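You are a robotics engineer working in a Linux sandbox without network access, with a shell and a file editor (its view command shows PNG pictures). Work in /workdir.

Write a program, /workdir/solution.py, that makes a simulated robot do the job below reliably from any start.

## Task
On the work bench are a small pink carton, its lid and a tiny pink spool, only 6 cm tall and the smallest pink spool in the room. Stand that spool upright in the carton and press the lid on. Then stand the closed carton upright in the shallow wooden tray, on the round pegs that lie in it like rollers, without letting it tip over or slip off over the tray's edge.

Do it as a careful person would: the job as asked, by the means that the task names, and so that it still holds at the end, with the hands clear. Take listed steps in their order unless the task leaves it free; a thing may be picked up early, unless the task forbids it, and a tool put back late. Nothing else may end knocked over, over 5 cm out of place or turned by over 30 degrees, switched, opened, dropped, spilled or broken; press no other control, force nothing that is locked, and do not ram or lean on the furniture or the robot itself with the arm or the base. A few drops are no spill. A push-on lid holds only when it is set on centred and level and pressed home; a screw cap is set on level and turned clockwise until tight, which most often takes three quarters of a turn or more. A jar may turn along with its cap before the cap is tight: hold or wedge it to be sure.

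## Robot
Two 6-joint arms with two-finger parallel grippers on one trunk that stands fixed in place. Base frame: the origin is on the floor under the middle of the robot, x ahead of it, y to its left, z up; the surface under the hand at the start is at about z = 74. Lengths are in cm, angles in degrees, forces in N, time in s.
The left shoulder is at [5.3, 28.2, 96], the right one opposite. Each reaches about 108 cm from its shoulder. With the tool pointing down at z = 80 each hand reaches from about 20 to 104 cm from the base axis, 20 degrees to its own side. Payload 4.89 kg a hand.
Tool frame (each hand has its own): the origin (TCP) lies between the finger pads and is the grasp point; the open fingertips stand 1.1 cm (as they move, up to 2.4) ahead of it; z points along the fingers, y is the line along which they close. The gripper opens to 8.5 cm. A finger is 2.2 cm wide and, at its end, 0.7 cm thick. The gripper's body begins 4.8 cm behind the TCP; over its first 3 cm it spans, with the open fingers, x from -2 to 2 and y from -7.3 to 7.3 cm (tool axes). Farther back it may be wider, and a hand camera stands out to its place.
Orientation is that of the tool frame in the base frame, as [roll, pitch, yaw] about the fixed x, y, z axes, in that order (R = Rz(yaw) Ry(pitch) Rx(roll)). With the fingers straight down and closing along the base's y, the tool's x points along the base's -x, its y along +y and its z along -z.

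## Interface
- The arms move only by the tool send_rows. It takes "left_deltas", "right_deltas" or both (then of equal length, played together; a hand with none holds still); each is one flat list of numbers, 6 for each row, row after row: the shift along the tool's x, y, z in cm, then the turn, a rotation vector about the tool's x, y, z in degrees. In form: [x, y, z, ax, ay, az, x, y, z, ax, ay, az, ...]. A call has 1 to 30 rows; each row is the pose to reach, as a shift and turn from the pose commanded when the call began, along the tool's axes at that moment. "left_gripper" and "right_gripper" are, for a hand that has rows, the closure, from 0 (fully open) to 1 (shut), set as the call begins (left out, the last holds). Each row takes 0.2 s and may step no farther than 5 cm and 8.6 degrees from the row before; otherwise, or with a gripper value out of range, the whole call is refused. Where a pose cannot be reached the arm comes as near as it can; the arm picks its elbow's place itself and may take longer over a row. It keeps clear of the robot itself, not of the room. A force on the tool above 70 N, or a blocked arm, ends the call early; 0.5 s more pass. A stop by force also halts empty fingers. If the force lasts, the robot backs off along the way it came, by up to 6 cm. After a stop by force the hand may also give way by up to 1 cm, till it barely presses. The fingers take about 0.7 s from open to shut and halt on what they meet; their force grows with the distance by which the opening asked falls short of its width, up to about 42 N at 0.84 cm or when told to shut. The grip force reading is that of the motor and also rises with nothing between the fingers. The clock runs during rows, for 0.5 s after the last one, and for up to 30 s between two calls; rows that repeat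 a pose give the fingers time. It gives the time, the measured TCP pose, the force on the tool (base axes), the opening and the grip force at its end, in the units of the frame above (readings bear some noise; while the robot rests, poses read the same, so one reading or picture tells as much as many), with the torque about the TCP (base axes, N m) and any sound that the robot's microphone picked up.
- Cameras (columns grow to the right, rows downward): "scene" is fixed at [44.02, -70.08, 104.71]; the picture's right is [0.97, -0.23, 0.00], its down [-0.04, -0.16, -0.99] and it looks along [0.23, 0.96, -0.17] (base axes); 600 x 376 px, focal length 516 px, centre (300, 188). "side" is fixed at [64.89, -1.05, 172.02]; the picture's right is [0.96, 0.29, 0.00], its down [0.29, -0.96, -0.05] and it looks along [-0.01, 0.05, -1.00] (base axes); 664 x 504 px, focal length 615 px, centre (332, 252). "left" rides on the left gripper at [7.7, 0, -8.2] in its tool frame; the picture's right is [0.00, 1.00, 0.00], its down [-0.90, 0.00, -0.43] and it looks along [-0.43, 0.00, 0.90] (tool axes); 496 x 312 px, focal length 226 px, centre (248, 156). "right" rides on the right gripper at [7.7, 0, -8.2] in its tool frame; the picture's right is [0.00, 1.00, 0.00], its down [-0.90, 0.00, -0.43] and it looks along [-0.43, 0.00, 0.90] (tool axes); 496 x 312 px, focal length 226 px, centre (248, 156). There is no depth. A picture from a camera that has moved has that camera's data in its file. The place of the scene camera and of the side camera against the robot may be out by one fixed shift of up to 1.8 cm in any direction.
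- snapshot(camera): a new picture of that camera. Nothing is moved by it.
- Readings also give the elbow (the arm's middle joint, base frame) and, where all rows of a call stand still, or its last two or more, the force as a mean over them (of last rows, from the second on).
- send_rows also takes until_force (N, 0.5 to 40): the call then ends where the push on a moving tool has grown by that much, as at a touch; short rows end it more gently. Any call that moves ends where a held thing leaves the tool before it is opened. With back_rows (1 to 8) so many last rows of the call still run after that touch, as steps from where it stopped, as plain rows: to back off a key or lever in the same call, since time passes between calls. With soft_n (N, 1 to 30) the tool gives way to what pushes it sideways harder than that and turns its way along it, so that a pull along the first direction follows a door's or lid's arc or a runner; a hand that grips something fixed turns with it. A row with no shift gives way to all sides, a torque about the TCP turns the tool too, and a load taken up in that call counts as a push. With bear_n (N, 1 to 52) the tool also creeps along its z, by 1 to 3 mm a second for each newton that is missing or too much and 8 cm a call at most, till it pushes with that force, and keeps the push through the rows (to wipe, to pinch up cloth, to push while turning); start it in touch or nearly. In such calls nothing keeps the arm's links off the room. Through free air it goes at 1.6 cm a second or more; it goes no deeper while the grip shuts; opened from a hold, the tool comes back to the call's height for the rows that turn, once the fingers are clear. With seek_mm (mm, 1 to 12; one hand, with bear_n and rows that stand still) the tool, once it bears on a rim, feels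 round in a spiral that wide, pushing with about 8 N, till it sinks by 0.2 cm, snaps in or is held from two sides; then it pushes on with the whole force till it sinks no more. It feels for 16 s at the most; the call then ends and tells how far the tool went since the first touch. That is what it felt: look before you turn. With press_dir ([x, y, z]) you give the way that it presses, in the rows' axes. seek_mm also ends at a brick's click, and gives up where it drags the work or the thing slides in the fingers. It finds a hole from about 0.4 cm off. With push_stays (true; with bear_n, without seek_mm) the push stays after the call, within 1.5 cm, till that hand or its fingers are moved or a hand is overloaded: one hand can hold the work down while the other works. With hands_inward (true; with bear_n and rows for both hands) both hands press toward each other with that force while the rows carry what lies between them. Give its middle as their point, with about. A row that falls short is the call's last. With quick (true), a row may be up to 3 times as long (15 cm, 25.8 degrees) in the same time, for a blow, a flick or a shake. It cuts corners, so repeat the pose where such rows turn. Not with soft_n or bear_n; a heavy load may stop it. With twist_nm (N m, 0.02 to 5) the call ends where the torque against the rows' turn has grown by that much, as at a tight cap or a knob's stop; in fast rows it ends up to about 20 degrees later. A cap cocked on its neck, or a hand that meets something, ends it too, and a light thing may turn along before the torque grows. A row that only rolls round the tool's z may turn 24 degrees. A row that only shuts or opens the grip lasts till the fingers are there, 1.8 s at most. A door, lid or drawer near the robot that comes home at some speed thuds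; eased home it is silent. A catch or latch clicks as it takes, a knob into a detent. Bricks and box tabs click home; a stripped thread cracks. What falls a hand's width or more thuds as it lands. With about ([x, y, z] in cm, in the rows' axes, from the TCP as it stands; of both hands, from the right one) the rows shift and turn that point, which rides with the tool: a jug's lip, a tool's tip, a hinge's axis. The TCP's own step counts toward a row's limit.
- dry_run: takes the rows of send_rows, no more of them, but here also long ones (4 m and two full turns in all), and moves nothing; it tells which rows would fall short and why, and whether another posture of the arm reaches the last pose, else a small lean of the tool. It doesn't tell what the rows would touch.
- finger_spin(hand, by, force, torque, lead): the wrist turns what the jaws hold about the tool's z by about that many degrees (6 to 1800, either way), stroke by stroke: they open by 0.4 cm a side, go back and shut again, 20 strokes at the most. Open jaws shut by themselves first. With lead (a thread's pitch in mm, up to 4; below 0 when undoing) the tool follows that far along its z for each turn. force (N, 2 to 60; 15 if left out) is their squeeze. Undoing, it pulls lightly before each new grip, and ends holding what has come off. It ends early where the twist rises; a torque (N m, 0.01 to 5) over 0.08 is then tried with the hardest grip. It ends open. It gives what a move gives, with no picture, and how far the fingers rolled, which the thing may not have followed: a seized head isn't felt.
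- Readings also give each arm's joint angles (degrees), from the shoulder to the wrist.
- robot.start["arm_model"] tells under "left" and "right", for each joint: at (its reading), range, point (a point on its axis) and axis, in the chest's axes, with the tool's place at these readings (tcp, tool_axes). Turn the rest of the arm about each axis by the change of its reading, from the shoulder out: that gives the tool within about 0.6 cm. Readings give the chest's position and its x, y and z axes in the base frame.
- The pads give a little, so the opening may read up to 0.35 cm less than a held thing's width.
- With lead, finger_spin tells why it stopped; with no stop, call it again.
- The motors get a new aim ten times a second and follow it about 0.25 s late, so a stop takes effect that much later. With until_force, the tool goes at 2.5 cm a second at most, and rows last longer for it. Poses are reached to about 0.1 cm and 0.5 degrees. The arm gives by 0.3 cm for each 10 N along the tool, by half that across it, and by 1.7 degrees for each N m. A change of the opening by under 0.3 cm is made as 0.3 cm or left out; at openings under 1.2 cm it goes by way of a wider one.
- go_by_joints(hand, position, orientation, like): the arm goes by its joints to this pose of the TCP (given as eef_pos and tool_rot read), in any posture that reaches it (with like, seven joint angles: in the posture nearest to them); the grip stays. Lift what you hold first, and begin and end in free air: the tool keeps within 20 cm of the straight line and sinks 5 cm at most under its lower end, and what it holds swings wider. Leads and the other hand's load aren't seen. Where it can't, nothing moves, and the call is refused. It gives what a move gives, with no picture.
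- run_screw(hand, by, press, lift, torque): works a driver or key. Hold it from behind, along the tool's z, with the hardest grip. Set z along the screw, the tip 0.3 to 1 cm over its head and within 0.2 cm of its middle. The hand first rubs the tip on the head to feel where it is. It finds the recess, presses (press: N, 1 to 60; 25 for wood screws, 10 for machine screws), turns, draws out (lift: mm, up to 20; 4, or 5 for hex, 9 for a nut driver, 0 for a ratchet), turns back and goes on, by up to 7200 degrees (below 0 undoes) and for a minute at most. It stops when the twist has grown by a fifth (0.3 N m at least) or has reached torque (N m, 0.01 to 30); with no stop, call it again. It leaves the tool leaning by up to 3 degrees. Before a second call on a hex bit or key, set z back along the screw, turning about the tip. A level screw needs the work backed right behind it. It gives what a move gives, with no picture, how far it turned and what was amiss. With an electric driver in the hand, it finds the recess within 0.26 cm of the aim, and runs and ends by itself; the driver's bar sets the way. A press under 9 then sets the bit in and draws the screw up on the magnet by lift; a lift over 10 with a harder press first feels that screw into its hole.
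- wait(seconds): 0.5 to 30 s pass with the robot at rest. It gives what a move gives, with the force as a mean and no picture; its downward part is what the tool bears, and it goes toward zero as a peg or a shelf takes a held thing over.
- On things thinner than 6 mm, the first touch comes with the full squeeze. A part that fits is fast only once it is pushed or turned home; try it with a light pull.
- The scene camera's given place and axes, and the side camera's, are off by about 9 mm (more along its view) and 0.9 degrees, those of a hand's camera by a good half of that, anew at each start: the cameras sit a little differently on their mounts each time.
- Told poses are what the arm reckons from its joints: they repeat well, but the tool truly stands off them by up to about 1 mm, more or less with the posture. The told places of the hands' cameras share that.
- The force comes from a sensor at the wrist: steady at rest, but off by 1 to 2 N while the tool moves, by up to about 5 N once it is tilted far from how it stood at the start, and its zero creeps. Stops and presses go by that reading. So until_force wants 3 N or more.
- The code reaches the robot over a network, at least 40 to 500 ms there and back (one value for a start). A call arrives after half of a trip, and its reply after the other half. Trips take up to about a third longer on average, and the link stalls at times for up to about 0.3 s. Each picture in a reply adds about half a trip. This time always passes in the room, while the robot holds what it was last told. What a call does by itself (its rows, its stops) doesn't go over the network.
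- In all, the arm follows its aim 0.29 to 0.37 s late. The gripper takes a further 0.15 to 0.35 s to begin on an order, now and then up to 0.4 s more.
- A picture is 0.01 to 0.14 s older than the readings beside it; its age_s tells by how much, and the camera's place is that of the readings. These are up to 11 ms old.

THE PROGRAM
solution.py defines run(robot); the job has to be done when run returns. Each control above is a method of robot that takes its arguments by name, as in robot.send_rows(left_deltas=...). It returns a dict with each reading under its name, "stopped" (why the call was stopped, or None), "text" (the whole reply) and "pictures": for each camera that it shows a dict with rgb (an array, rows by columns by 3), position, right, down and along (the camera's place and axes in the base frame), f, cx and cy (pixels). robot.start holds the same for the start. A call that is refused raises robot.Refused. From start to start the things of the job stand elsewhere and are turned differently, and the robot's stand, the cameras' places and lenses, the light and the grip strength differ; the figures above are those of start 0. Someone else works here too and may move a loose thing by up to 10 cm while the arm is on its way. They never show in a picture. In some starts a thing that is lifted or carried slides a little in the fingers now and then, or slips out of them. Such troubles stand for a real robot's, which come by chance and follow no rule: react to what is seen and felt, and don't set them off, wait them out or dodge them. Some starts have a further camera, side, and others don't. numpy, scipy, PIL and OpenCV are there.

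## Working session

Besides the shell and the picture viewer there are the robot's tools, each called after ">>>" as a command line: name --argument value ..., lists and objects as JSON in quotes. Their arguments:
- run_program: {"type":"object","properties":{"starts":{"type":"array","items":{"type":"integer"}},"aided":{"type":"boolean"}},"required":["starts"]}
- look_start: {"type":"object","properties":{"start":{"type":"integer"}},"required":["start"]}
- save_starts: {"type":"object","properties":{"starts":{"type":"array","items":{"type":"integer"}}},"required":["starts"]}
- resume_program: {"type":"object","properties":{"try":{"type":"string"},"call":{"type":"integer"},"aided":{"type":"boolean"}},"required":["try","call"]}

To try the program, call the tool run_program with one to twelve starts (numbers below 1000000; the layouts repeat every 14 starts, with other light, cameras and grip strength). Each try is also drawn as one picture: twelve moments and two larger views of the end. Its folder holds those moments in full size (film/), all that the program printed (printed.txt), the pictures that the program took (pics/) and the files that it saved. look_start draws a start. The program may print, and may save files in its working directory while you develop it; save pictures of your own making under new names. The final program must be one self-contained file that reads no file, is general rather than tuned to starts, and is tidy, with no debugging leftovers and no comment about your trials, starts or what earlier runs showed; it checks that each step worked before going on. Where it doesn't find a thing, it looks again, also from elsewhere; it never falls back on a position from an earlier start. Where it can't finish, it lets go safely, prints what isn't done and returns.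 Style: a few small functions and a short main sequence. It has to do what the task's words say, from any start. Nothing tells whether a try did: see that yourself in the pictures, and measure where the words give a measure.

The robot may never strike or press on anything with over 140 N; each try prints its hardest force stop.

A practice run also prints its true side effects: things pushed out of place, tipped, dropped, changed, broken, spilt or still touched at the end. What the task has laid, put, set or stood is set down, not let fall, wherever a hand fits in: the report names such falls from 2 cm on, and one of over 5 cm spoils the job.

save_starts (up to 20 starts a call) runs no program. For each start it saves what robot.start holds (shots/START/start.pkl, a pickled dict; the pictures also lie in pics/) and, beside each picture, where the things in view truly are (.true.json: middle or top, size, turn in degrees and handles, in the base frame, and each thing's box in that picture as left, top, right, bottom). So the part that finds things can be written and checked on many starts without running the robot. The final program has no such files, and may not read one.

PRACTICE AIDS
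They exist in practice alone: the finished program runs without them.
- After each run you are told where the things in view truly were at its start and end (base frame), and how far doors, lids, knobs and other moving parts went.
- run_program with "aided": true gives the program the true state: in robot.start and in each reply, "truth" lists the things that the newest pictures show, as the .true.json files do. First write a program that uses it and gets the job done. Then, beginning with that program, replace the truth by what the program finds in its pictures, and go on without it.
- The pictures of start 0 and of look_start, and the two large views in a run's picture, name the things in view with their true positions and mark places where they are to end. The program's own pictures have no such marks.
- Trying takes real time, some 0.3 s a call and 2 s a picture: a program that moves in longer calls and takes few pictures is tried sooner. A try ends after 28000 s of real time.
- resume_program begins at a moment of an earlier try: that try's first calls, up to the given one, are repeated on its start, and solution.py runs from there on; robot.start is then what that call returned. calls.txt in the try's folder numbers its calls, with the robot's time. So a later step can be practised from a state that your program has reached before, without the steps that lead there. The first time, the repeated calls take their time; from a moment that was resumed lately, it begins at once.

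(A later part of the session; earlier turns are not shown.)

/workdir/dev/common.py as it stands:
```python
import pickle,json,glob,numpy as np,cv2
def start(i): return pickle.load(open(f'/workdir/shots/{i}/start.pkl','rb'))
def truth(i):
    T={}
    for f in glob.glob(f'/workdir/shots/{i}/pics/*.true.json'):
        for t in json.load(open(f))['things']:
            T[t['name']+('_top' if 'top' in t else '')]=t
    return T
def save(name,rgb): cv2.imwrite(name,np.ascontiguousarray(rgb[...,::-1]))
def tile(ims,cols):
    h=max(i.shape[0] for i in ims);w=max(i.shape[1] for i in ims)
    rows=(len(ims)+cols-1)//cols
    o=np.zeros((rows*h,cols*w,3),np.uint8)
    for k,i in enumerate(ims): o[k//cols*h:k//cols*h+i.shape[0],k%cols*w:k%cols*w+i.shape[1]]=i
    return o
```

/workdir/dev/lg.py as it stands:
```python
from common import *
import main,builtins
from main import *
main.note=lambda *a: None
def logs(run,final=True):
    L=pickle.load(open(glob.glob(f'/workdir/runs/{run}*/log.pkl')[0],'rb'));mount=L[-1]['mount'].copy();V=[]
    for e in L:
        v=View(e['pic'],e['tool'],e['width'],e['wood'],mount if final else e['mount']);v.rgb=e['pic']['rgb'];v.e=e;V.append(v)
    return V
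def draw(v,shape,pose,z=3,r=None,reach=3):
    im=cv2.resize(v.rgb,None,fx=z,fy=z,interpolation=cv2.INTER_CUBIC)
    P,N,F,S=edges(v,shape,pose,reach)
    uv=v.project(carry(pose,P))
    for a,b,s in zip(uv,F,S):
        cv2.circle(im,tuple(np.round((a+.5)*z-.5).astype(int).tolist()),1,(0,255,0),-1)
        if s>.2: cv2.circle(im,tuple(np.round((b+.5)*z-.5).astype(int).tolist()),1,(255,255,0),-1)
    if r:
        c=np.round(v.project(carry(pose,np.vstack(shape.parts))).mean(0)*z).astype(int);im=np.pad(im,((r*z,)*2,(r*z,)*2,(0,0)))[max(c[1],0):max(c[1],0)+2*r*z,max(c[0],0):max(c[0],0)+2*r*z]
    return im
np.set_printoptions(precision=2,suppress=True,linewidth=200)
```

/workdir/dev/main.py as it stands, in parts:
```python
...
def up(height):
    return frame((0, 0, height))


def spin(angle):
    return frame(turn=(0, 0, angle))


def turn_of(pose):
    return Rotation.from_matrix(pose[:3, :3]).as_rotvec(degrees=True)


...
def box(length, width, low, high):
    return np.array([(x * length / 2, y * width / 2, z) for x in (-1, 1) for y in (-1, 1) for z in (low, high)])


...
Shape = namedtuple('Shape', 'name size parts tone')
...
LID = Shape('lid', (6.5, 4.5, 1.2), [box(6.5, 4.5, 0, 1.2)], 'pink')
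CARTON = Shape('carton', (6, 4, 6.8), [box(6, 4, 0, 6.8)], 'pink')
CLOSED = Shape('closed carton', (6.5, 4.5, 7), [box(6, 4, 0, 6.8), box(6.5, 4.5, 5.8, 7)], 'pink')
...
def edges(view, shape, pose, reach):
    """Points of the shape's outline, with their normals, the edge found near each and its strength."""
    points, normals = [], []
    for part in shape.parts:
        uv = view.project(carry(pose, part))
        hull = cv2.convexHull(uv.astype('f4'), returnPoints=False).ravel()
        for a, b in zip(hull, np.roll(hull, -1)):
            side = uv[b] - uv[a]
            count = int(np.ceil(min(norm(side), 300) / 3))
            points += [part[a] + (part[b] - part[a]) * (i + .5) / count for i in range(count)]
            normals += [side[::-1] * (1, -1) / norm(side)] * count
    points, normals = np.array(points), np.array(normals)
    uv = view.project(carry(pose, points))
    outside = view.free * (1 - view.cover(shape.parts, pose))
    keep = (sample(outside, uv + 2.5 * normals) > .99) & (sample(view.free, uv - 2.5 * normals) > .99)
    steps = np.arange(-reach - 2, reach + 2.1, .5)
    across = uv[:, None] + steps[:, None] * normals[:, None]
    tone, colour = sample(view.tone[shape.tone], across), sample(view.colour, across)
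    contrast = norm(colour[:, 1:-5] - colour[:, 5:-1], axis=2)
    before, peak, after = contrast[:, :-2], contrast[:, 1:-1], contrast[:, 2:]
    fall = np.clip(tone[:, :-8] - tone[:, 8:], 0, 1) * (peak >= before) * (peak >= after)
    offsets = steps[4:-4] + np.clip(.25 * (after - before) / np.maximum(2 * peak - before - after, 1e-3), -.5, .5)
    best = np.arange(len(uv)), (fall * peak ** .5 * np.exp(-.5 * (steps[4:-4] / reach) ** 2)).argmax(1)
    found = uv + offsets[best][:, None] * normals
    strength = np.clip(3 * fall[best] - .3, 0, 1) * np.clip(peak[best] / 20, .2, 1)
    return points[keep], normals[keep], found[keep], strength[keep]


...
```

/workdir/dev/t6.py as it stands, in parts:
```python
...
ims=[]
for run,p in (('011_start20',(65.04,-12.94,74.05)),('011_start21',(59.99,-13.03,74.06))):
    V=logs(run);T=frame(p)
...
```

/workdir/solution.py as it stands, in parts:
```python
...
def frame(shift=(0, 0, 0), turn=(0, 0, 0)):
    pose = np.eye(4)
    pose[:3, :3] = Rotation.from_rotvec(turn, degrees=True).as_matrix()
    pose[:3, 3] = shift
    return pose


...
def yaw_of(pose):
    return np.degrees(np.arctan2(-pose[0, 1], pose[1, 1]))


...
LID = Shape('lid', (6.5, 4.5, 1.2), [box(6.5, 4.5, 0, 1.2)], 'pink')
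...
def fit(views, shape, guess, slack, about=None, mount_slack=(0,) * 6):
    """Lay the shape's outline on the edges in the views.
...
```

```bash
cd /workdir/runs; cp ../solution.py ../dev/good_012.py; grep -E "^cal|##" 012_start26/notes.txt; for d in 012_*; do echo $d; grep -E "^cal 7[0-9]|^seat|^held|^hover|^press|^pegs|^core|on pegs" $d/notes.txt | cut -c1-110; done; cd ../dev; cat > t7.py <<'E'
from lg import *
V=logs('012_start26',False);ims=[]
T=frame((65,-13,74))
for v in V[4:12]:
    v.mount=V[11].mount
    ims.append(draw(v,LID,T,3,60));P,q=fit([v],LID,T,(1,1,1,0,0,5));print(P[:3,3]-T[:3,3],round(yaw_of(P),2),round(q,2))
save('m1.png',tile(ims,4))
E
python t7.py
```

```text
cal 1 1.0 [0.08, 0.06, -0.2] [-0.0, 0.04, 0.01] [65.3, -13.53, 74.0]
cal 3 0.81 [0.57, -0.42, -0.14] [0.04, -0.87, 0.3] [64.94, -13.17, 74.0]
cal 7 0.64 [0.14, -0.5, -0.04] [-0.01, 0.1, -0.08] [64.97, -13.05, 74.0]
cal 74.02 0.57 [0.03, -0.51, -0.11] [-0.06, 0.38, -0.23] [64.99, -13.04, 74.02]
## calibrate: the lid was not where the fingers felt for it
cal 1 1.0 [0.04, -0.42, -0.35] [-0.08, 0.39, -0.23] [65.04, -13.12, 74.0]
cal 3 0.74 [0.5, -0.52, -0.1] [-0.21, -0.63, 0.14] [65.01, -13.18, 74.0]
cal 7 0.7 [0.0, -0.53, -0.07] [-0.07, 0.43, -0.24] [65.0, -13.04, 74.0]
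cal 74.02 0.58 [-0.07, -0.53, -0.14] [-0.11, 0.63, -0.38] [65.01, -13.04, 74.02]
## calibrate: the lid was not where the fingers felt for it
cal 1 1.0 [-0.07, -0.46, -0.35] [-0.12, 0.64, -0.37] [65.04, -13.09, 74.0]
cal 3 0.73 [0.4, -0.61, -0.1] [-0.31, -0.44, 0.4] [65.0, -13.13, 74.0]
cal 7 0.62 [0.04, -0.59, -0.11] [-0.23, 0.31, -0.04] [64.98, -13.07, 74.0]
cal 74.0 0.55 [-0.03, -0.59, -0.14] [-0.23, 0.51, -0.17] [64.99, -13.06, 74.0]
## calibrate: the lid was not where the fingers felt for it
## not done: calibrate
012_start21
cal 74.05 0.71 [0.34, -0.31, 0.13] [-0.47, 0.11, -0.46] [60.0, -13.04, 74.05]
held spool 0.82 [0.21, 0.01, -0.12] [0.1, 2.37, -0.0]
held spool 0.7 [0.06, 0.06, 0.01] [0.02, 0.42, 0.02]
core 6.139999866485596 [-0.1, -0.1]
held lid 1.0 [0.04, -0.06, -0.18] [0.04, -0.64, -0.48]
held lid 1.0 [0.08, 0.0, -0.01] [-0.08, 0.5, 0.09]
hover [-0.02, -0.0, -0.04] [-0.04, -0.04, -0.01]
seat (0, 0) 0.13
press 6.92 [-0.9, -0.1, 2.9]
held closed carton 0.82 [-0.1, 0.08, -0.02] [-0.06, -0.79, 0.61]
held closed carton 0.87 [0.02, 0.07, -0.03] [-0.05, 0.05, -0.64]
pegs [81.21, 17.54, 74.05] -0.33 [-3.2, -0.2, 2.8] 1.3
on pegs True [-0.06, 0.04, 0.07]
012_start22
cal 74.08 0.71 [-0.06, -0.2, 0.57] [-0.28, -0.02, -0.23] [64.99, -18.01, 74.08]
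held spool 0.87 [0.24, 0.0, -0.03] [-0.05, 2.46, -0.07]
held spool 0.9 [-0.02, 0.0, 0.02] [0.03, 0.4, -0.18]
core 7.360000133514404 [0.0, -0.1]
held lid 1.0 [-0.0, 0.02, -0.01] [0.19, -0.64, 0.18]
held lid 1.0 [0.03, 0.03, 0.01] [0.01, -0.01, 0.01]
hover [-0.03, -0.0, 0.0] [-0.29, -0.14, -0.2]
seat (0, 0) -0.0
press 6.91 [-0.9, 0.3, 3.4]
held closed carton 0.89 [0.0, -0.07, 0.04] [0.1, -0.05, 0.24]
held closed carton 0.87 [-0.07, 0.03, -0.0] [0.1, -0.51, -0.41]
pegs [86.24, 12.67, 74.08] 0.4 [-3.4, -0.3, 2.6] 1.15
on pegs True [-0.04, -0.1, -0.01]
012_start23
cal 74.07 0.73 [-0.07, 0.37, -0.21] [-0.77, 0.22, -0.31] [65.03, -13.05, 74.07]
held spool 0.98 [0.16, -0.0, -0.1] [0.03, 1.79, 0.0]
held spool 1.0 [-0.05, -0.05, -0.0] [0.11, -0.54, -0.1]
core 8.329999923706055 [0.0, -0.1]
held lid 1.0 [-0.0, -0.09, -0.09] [0.11, -1.06, 0.12]
held lid 0.98 [-0.01, 0.02, -0.05] [0.06, -0.34, -0.04]
hover [-0.04, 0.03, 0.03] [-0.13, -0.3, 0.05]
seat (0, 0) 0.09
press 6.94 [-0.1, -0.4, 3.2]
held closed carton 0.91 [-0.01, -0.03, -0.08] [0.01, -0.62, -0.07]
held closed carton 0.84 [-0.04, -0.01, 0.04] [0.03, -0.04, -0.2]
pegs [86.22, 17.55, 74.07] -0.06 [-3.2, -0.3, 2.7] 1.2
on pegs True [-0.06, 0.06, 0.09]
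012_start24
cal 74.08 0.72 [-0.24, 0.03, -0.27] [-0.32, 0.41, 0.09] [65.08, -12.99, 74.08]
held spool 0.83 [0.14, -0.02, -0.1] [-0.0, 1.41, -0.09]
held spool 0.95 [0.07, 0.0, -0.08] [0.07, 1.06, -0.04]
core 7.670000076293945 [0.0, -0.1]
held lid 0.99 [0.05, -0.0, -0.12] [0.11, -1.02, 0.08]
held lid 0.98 [0.04, 0.03, -0.02] [-0.01, 0.18, -0.47]
hover [0.09, 0.01, 0.01] [0.39, 0.26, 0.22]
seat (0, 0) 0.1
press 6.92 [-0.6, 0.0, 3.7]
held closed carton 0.98 [-0.07, 0.04, -0.03] [-0.0, -0.71, -0.66]
held closed carton 0.95 [0.05, 0.02, 0.02] [0.01, 0.22, -0.04]
pegs [86.3, 17.58, 74.08] -0.53 [-3.2, -0.2, 2.7] 1.25
on pegs True [0.0, -0.05, 0.02]
012_start25
cal 74.08 0.71 [-0.02, -0.34, 0.07] [-0.32, 0.31, -0.13] [65.12, -7.96, 74.08]
held spool 0.95 [0.1, -0.01, -0.11] [-0.1, 1.41, 0.01]
held spool 1.0 [-0.0, 0.03, -0.01] [-0.11, 0.26, 0.06]
core 7.099999904632568 [0.0, -0.1]
held lid 1.0 [0.05, 0.04, -0.15] [0.08, -1.23, 0.18]
held lid 1.0 [0.09, -0.06, -0.01] [0.02, 0.67, -0.24]
hover [0.01, 0.06, -0.05] [0.09, 0.04, 0.16]
seat (0, 0) 0.16
press 6.91 [0.6, 0.0, 3.5]
held closed carton 0.98 [-0.07, 0.03, -0.11] [0.04, -0.74, -0.63]
held closed carton 0.96 [0.0, 0.05, -0.02] [0.1, 0.06, -0.28]
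pegs [86.31, 22.68, 74.08] -0.31 [-3.2, -0.2, 2.7] 1.25
on pegs True [-0.08, -0.06, 0.13]
012_start26
cal 74.02 0.57 [0.03, -0.51, -0.11] [-0.06, 0.38, -0.23] [64.99, -13.04, 74.02]
cal 74.02 0.58 [-0.07, -0.53, -0.14] [-0.11, 0.63, -0.38] [65.01, -13.04, 74.02]
cal 74.0 0.55 [-0.03, -0.59, -0.14] [-0.23, 0.51, -0.17] [64.99, -13.06, 74.0]
012_start27
cal 73.96 0.68 [-0.24, 0.56, -0.99] [-0.21, 0.19, -0.67] [65.02, -18.07, 73.96]
held spool 0.85 [0.17, 0.0, -0.09] [-0.11, 2.44, -0.01]
held spool 0.96 [0.02, 0.02, -0.02] [-0.1, 0.57, 0.09]
core 4.019999980926514 [-0.2, -0.0]
held lid 1.0 [0.03, -0.03, -0.2] [-0.06, -0.88, -0.22]
held lid 0.99 [0.01, -0.03, -0.07] [-0.0, 0.1, -0.01]
hover [0.0, 0.06, 0.03] [0.23, 0.23, 0.22]
seat (0, 0) 0.28
press 6.95 [-0.3, 0.3, 3.7]
held closed carton 0.91 [-0.06, -0.06, -0.16] [0.14, -0.77, -0.21]
held closed carton 0.84 [0.04, 0.01, 0.08] [0.08, -0.02, -0.33]
pegs [86.2, 12.54, 73.96] 0.24 [-3.3, -0.3, 2.7] 1.2
on pegs True [0.01, -0.04, 0.1]
012_start28
cal 74.08 0.71 [-0.3, -0.22, 0.73] [-0.83, 0.25, -0.55] [70.01, -13.08, 74.08]
held spool 0.77 [0.14, -0.08, -0.06] [-0.05, 1.89, -0.12]
held spool 0.87 [0.01, 0.02, -0.06] [0.05, 0.43, 0.11]
core 7.349999904632568 [0.1, -0.1]
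held lid 1.0 [0.0, 0.01, -0.14] [0.05, -0.72, 0.29]
held lid 1.0 [0.03, -0.08, 0.04] [0.09, -0.17, 0.06]
hover [-0.06, 0.03, 0.04] [0.15, 0.01, -0.08]
seat (0, 0) 0.09
press 6.89 [-0.6, 0.5, 3.7]
held closed carton 0.98 [-0.07, 0.04, -0.06] [-0.12, -0.77, -0.11]
held closed carton 0.99 [-0.07, 0.06, 0.04] [-0.01, -0.16, 0.06]
pegs [91.16, 17.56, 74.08] 0.09 [-3.4, -0.4, 2.6] 1.1
on pegs True [0.02, 0.01, 0.04]
[ 0.05 -0.17 -0.41] -0.29 1.0
[0.   0.07 0.16] 0.21 0.8
[-0.21 -0.22 -0.38] 0.01 0.95
[ 0.11 -0.16 -0.3 ] -0.27 1.0
[ 0.03  0.2  -0.39] 0.14 1.0
[-0.21 -0.1   0.26] -0.05 0.99
[-0.01  0.01 -0.08] 0.03 1.0
[ 0.08 -0.09 -0.22] 0.5 0.99
```

View /workdir/dev/m1.png

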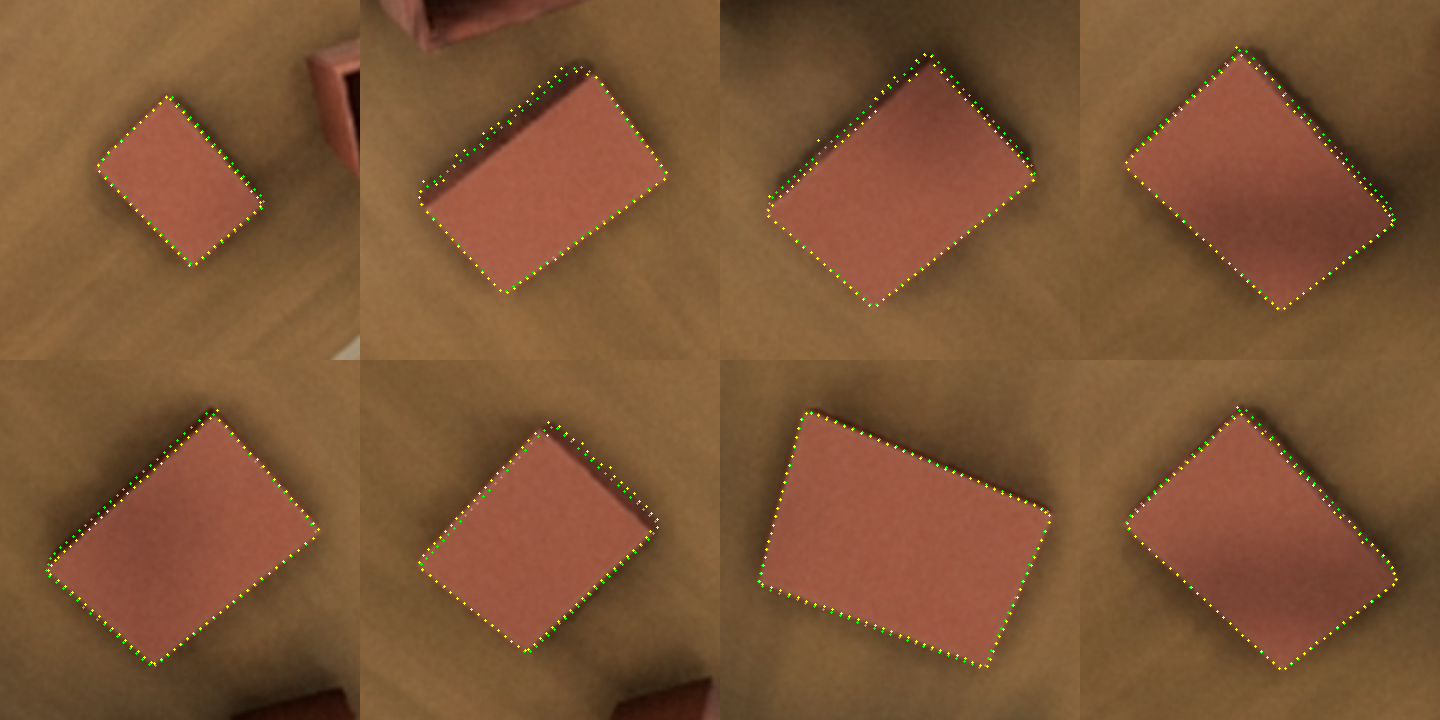

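```bash
cd /workdir/dev; python - <<'E'
s=open('main.py').read()
def rep(a,b,n=1):
    global s
    assert s.count(a)>=1,a
    s=s.replace(a,b)
rep("CARTON = Shape(","LID_TOP = Shape('top of the lid', LID.size, [box(6.5, 4.5, 1.19, 1.2)], 'pink')\nCARTON = Shape(")
rep("    fall = np.clip(tone[:, :-8] - tone[:, 8:], 0, 1) * (peak >= before) * (peak >= after)",
"    beyond = 0 if shape is LID_TOP else tone[:, 8:]\n    fall = np.clip(tone[:, :-8] - beyond, 0, 1) * (peak >= before) * (peak >= after)")
open('main.py','w').write(s)
E
cat > t8.py <<'E'
from lg import *
import sys
runs=['011_start20']+['012_start%d'%i for i in range(21,29)];A=[]
for run in runs:
    V=logs(run);m=V[0].mount;txt=open(f'/workdir/runs/{run}/notes.txt').read()
    ln=[l for l in txt.split('\n') if l.startswith('cal 7') and not l.startswith('cal 7 ')][0];p=eval('['+ln.split('[')[-1]);T=frame(p);m[:]=np.eye(4)
    ln=[l for l in txt.split('\n') if l.startswith('recognise lid')][0];T=frame(eval(ln[ln.index('['):ln.index(']')+1]));T[2,3]=p[2]
    vs=V[4:12]
    for n in (1,3,8,8):
        T,q=fit(vs[:n],LID_TOP,T,(1,1,0,0,0,5),mount_slack=(.5,.5,.5,.4,.4,.4))
    r=np.array([fit([v],LID_TOP,T,(1,1,1,0,0,5))[0][:3,3]-T[:3,3] for v in vs])
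    s=f'{run} q {q:.2f} {m[:3,3]} {turn_of(m)} {T[:3,3]} rms {np.sqrt((r**2).mean(0))}'
    k=[k for k,v in enumerate(V) if v.e['held']=='lid']
    if k:
        k=k[0];v0=V[k-1];P,_=fit([v0],LID,T,(1,1,0,0,0,10));old=V[k].e['in_hand']
        # tool pose at the grasp, from the logged in-hand pose and the logged lid pose
        ln=[l for l in txt.split('\n') if l.startswith('recognise lid')][-1];P0=frame(eval(ln[ln.index('['):ln.index(']')+1]))@spin(float(ln.split()[-1]));P0[2,3]=p[2]
        H=old@inv(P0)@P;v=V[k];Q,q=fit([v],LID,v.tool@H,(.3,.3,.3,1,3,2),v.tool@up(1.8));D=inv(v.tool)@Q;d=np.r_[D[:3,3]-H[:3,3],turn_of(D@inv(H))];s+=f' hand {d}';A.append(np.r_[m[:3,3],turn_of(m),d])
    print(s)
print(np.mean(A,0),np.std(A,0))
E
python t8.py
```

```text
011_start20 q 0.84 [ 0.08 -0.17  0.24] [-0.61 -0.03  0.37] [ 64.99 -12.93  74.05] rms [0.03 0.05 0.09] hand [-0.03  0.05 -0.02  0.66 -0.32  0.26]
012_start21 q 0.89 [ 0.34 -0.09  0.37] [ 0.04  0.11 -0.45] [ 59.96 -13.    74.05] rms [0.02 0.03 0.07] hand [-0.03 -0.06 -0.02  0.1   0.03 -0.48]
012_start22 q 0.83 [-0.02  0.01  0.77] [ 0.23 -0.15 -0.23] [ 64.95 -17.97  74.08] rms [0.05 0.05 0.14] hand [-0.08  0.02  0.16  0.7  -0.18  0.31]
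012_start23 q 0.97 [-0.02  0.6   0.04] [-0.21  0.09 -0.21] [ 64.97 -13.    74.07] rms [0.01 0.02 0.05] hand [-0.08 -0.1   0.11  0.52 -0.48  0.2 ]
012_start24 q 0.98 [-0.23  0.21 -0.05] [0.09 0.34 0.2 ] [ 65.03 -12.96  74.08] rms [0.02 0.02 0.06] hand [-0.02 -0.02  0.04  0.5  -0.45  0.12]
012_start25 q 0.97 [-0.04 -0.16  0.29] [ 0.09  0.31 -0.01] [65.07 -7.94 74.08] rms [0.02 0.02 0.04] hand [-0.02  0.02  0.01  0.32 -0.69  0.23]
012_start26 q 0.88 [ 0.03 -0.36  0.11] [ 0.26  0.36 -0.12] [ 64.96 -13.02  74.02] rms [0.02 0.02 0.04]
012_start27 q 0.97 [-0.21  0.79 -0.73] [ 0.31  0.1  -0.62] [ 64.98 -18.02  73.96] rms [0.01 0.02 0.04] hand [-0.04 -0.02 -0.02 -0.37 -0.1  -0.26]
012_start28 q 0.93 [-0.29 -0.05  0.92] [-0.43  0.2  -0.41] [ 69.95 -13.05  74.08] rms [0.02 0.03 0.07] hand [-0.06 -0.01  0.01  0.21 -0.23  0.34]
[-0.05  0.14  0.23 -0.06  0.12 -0.17 -0.05 -0.01  0.03  0.33 -0.3   0.09] [0.19 0.34 0.48 0.3  0.15 0.32 0.02 0.04 0.06 0.33 0.22 0.28]
```

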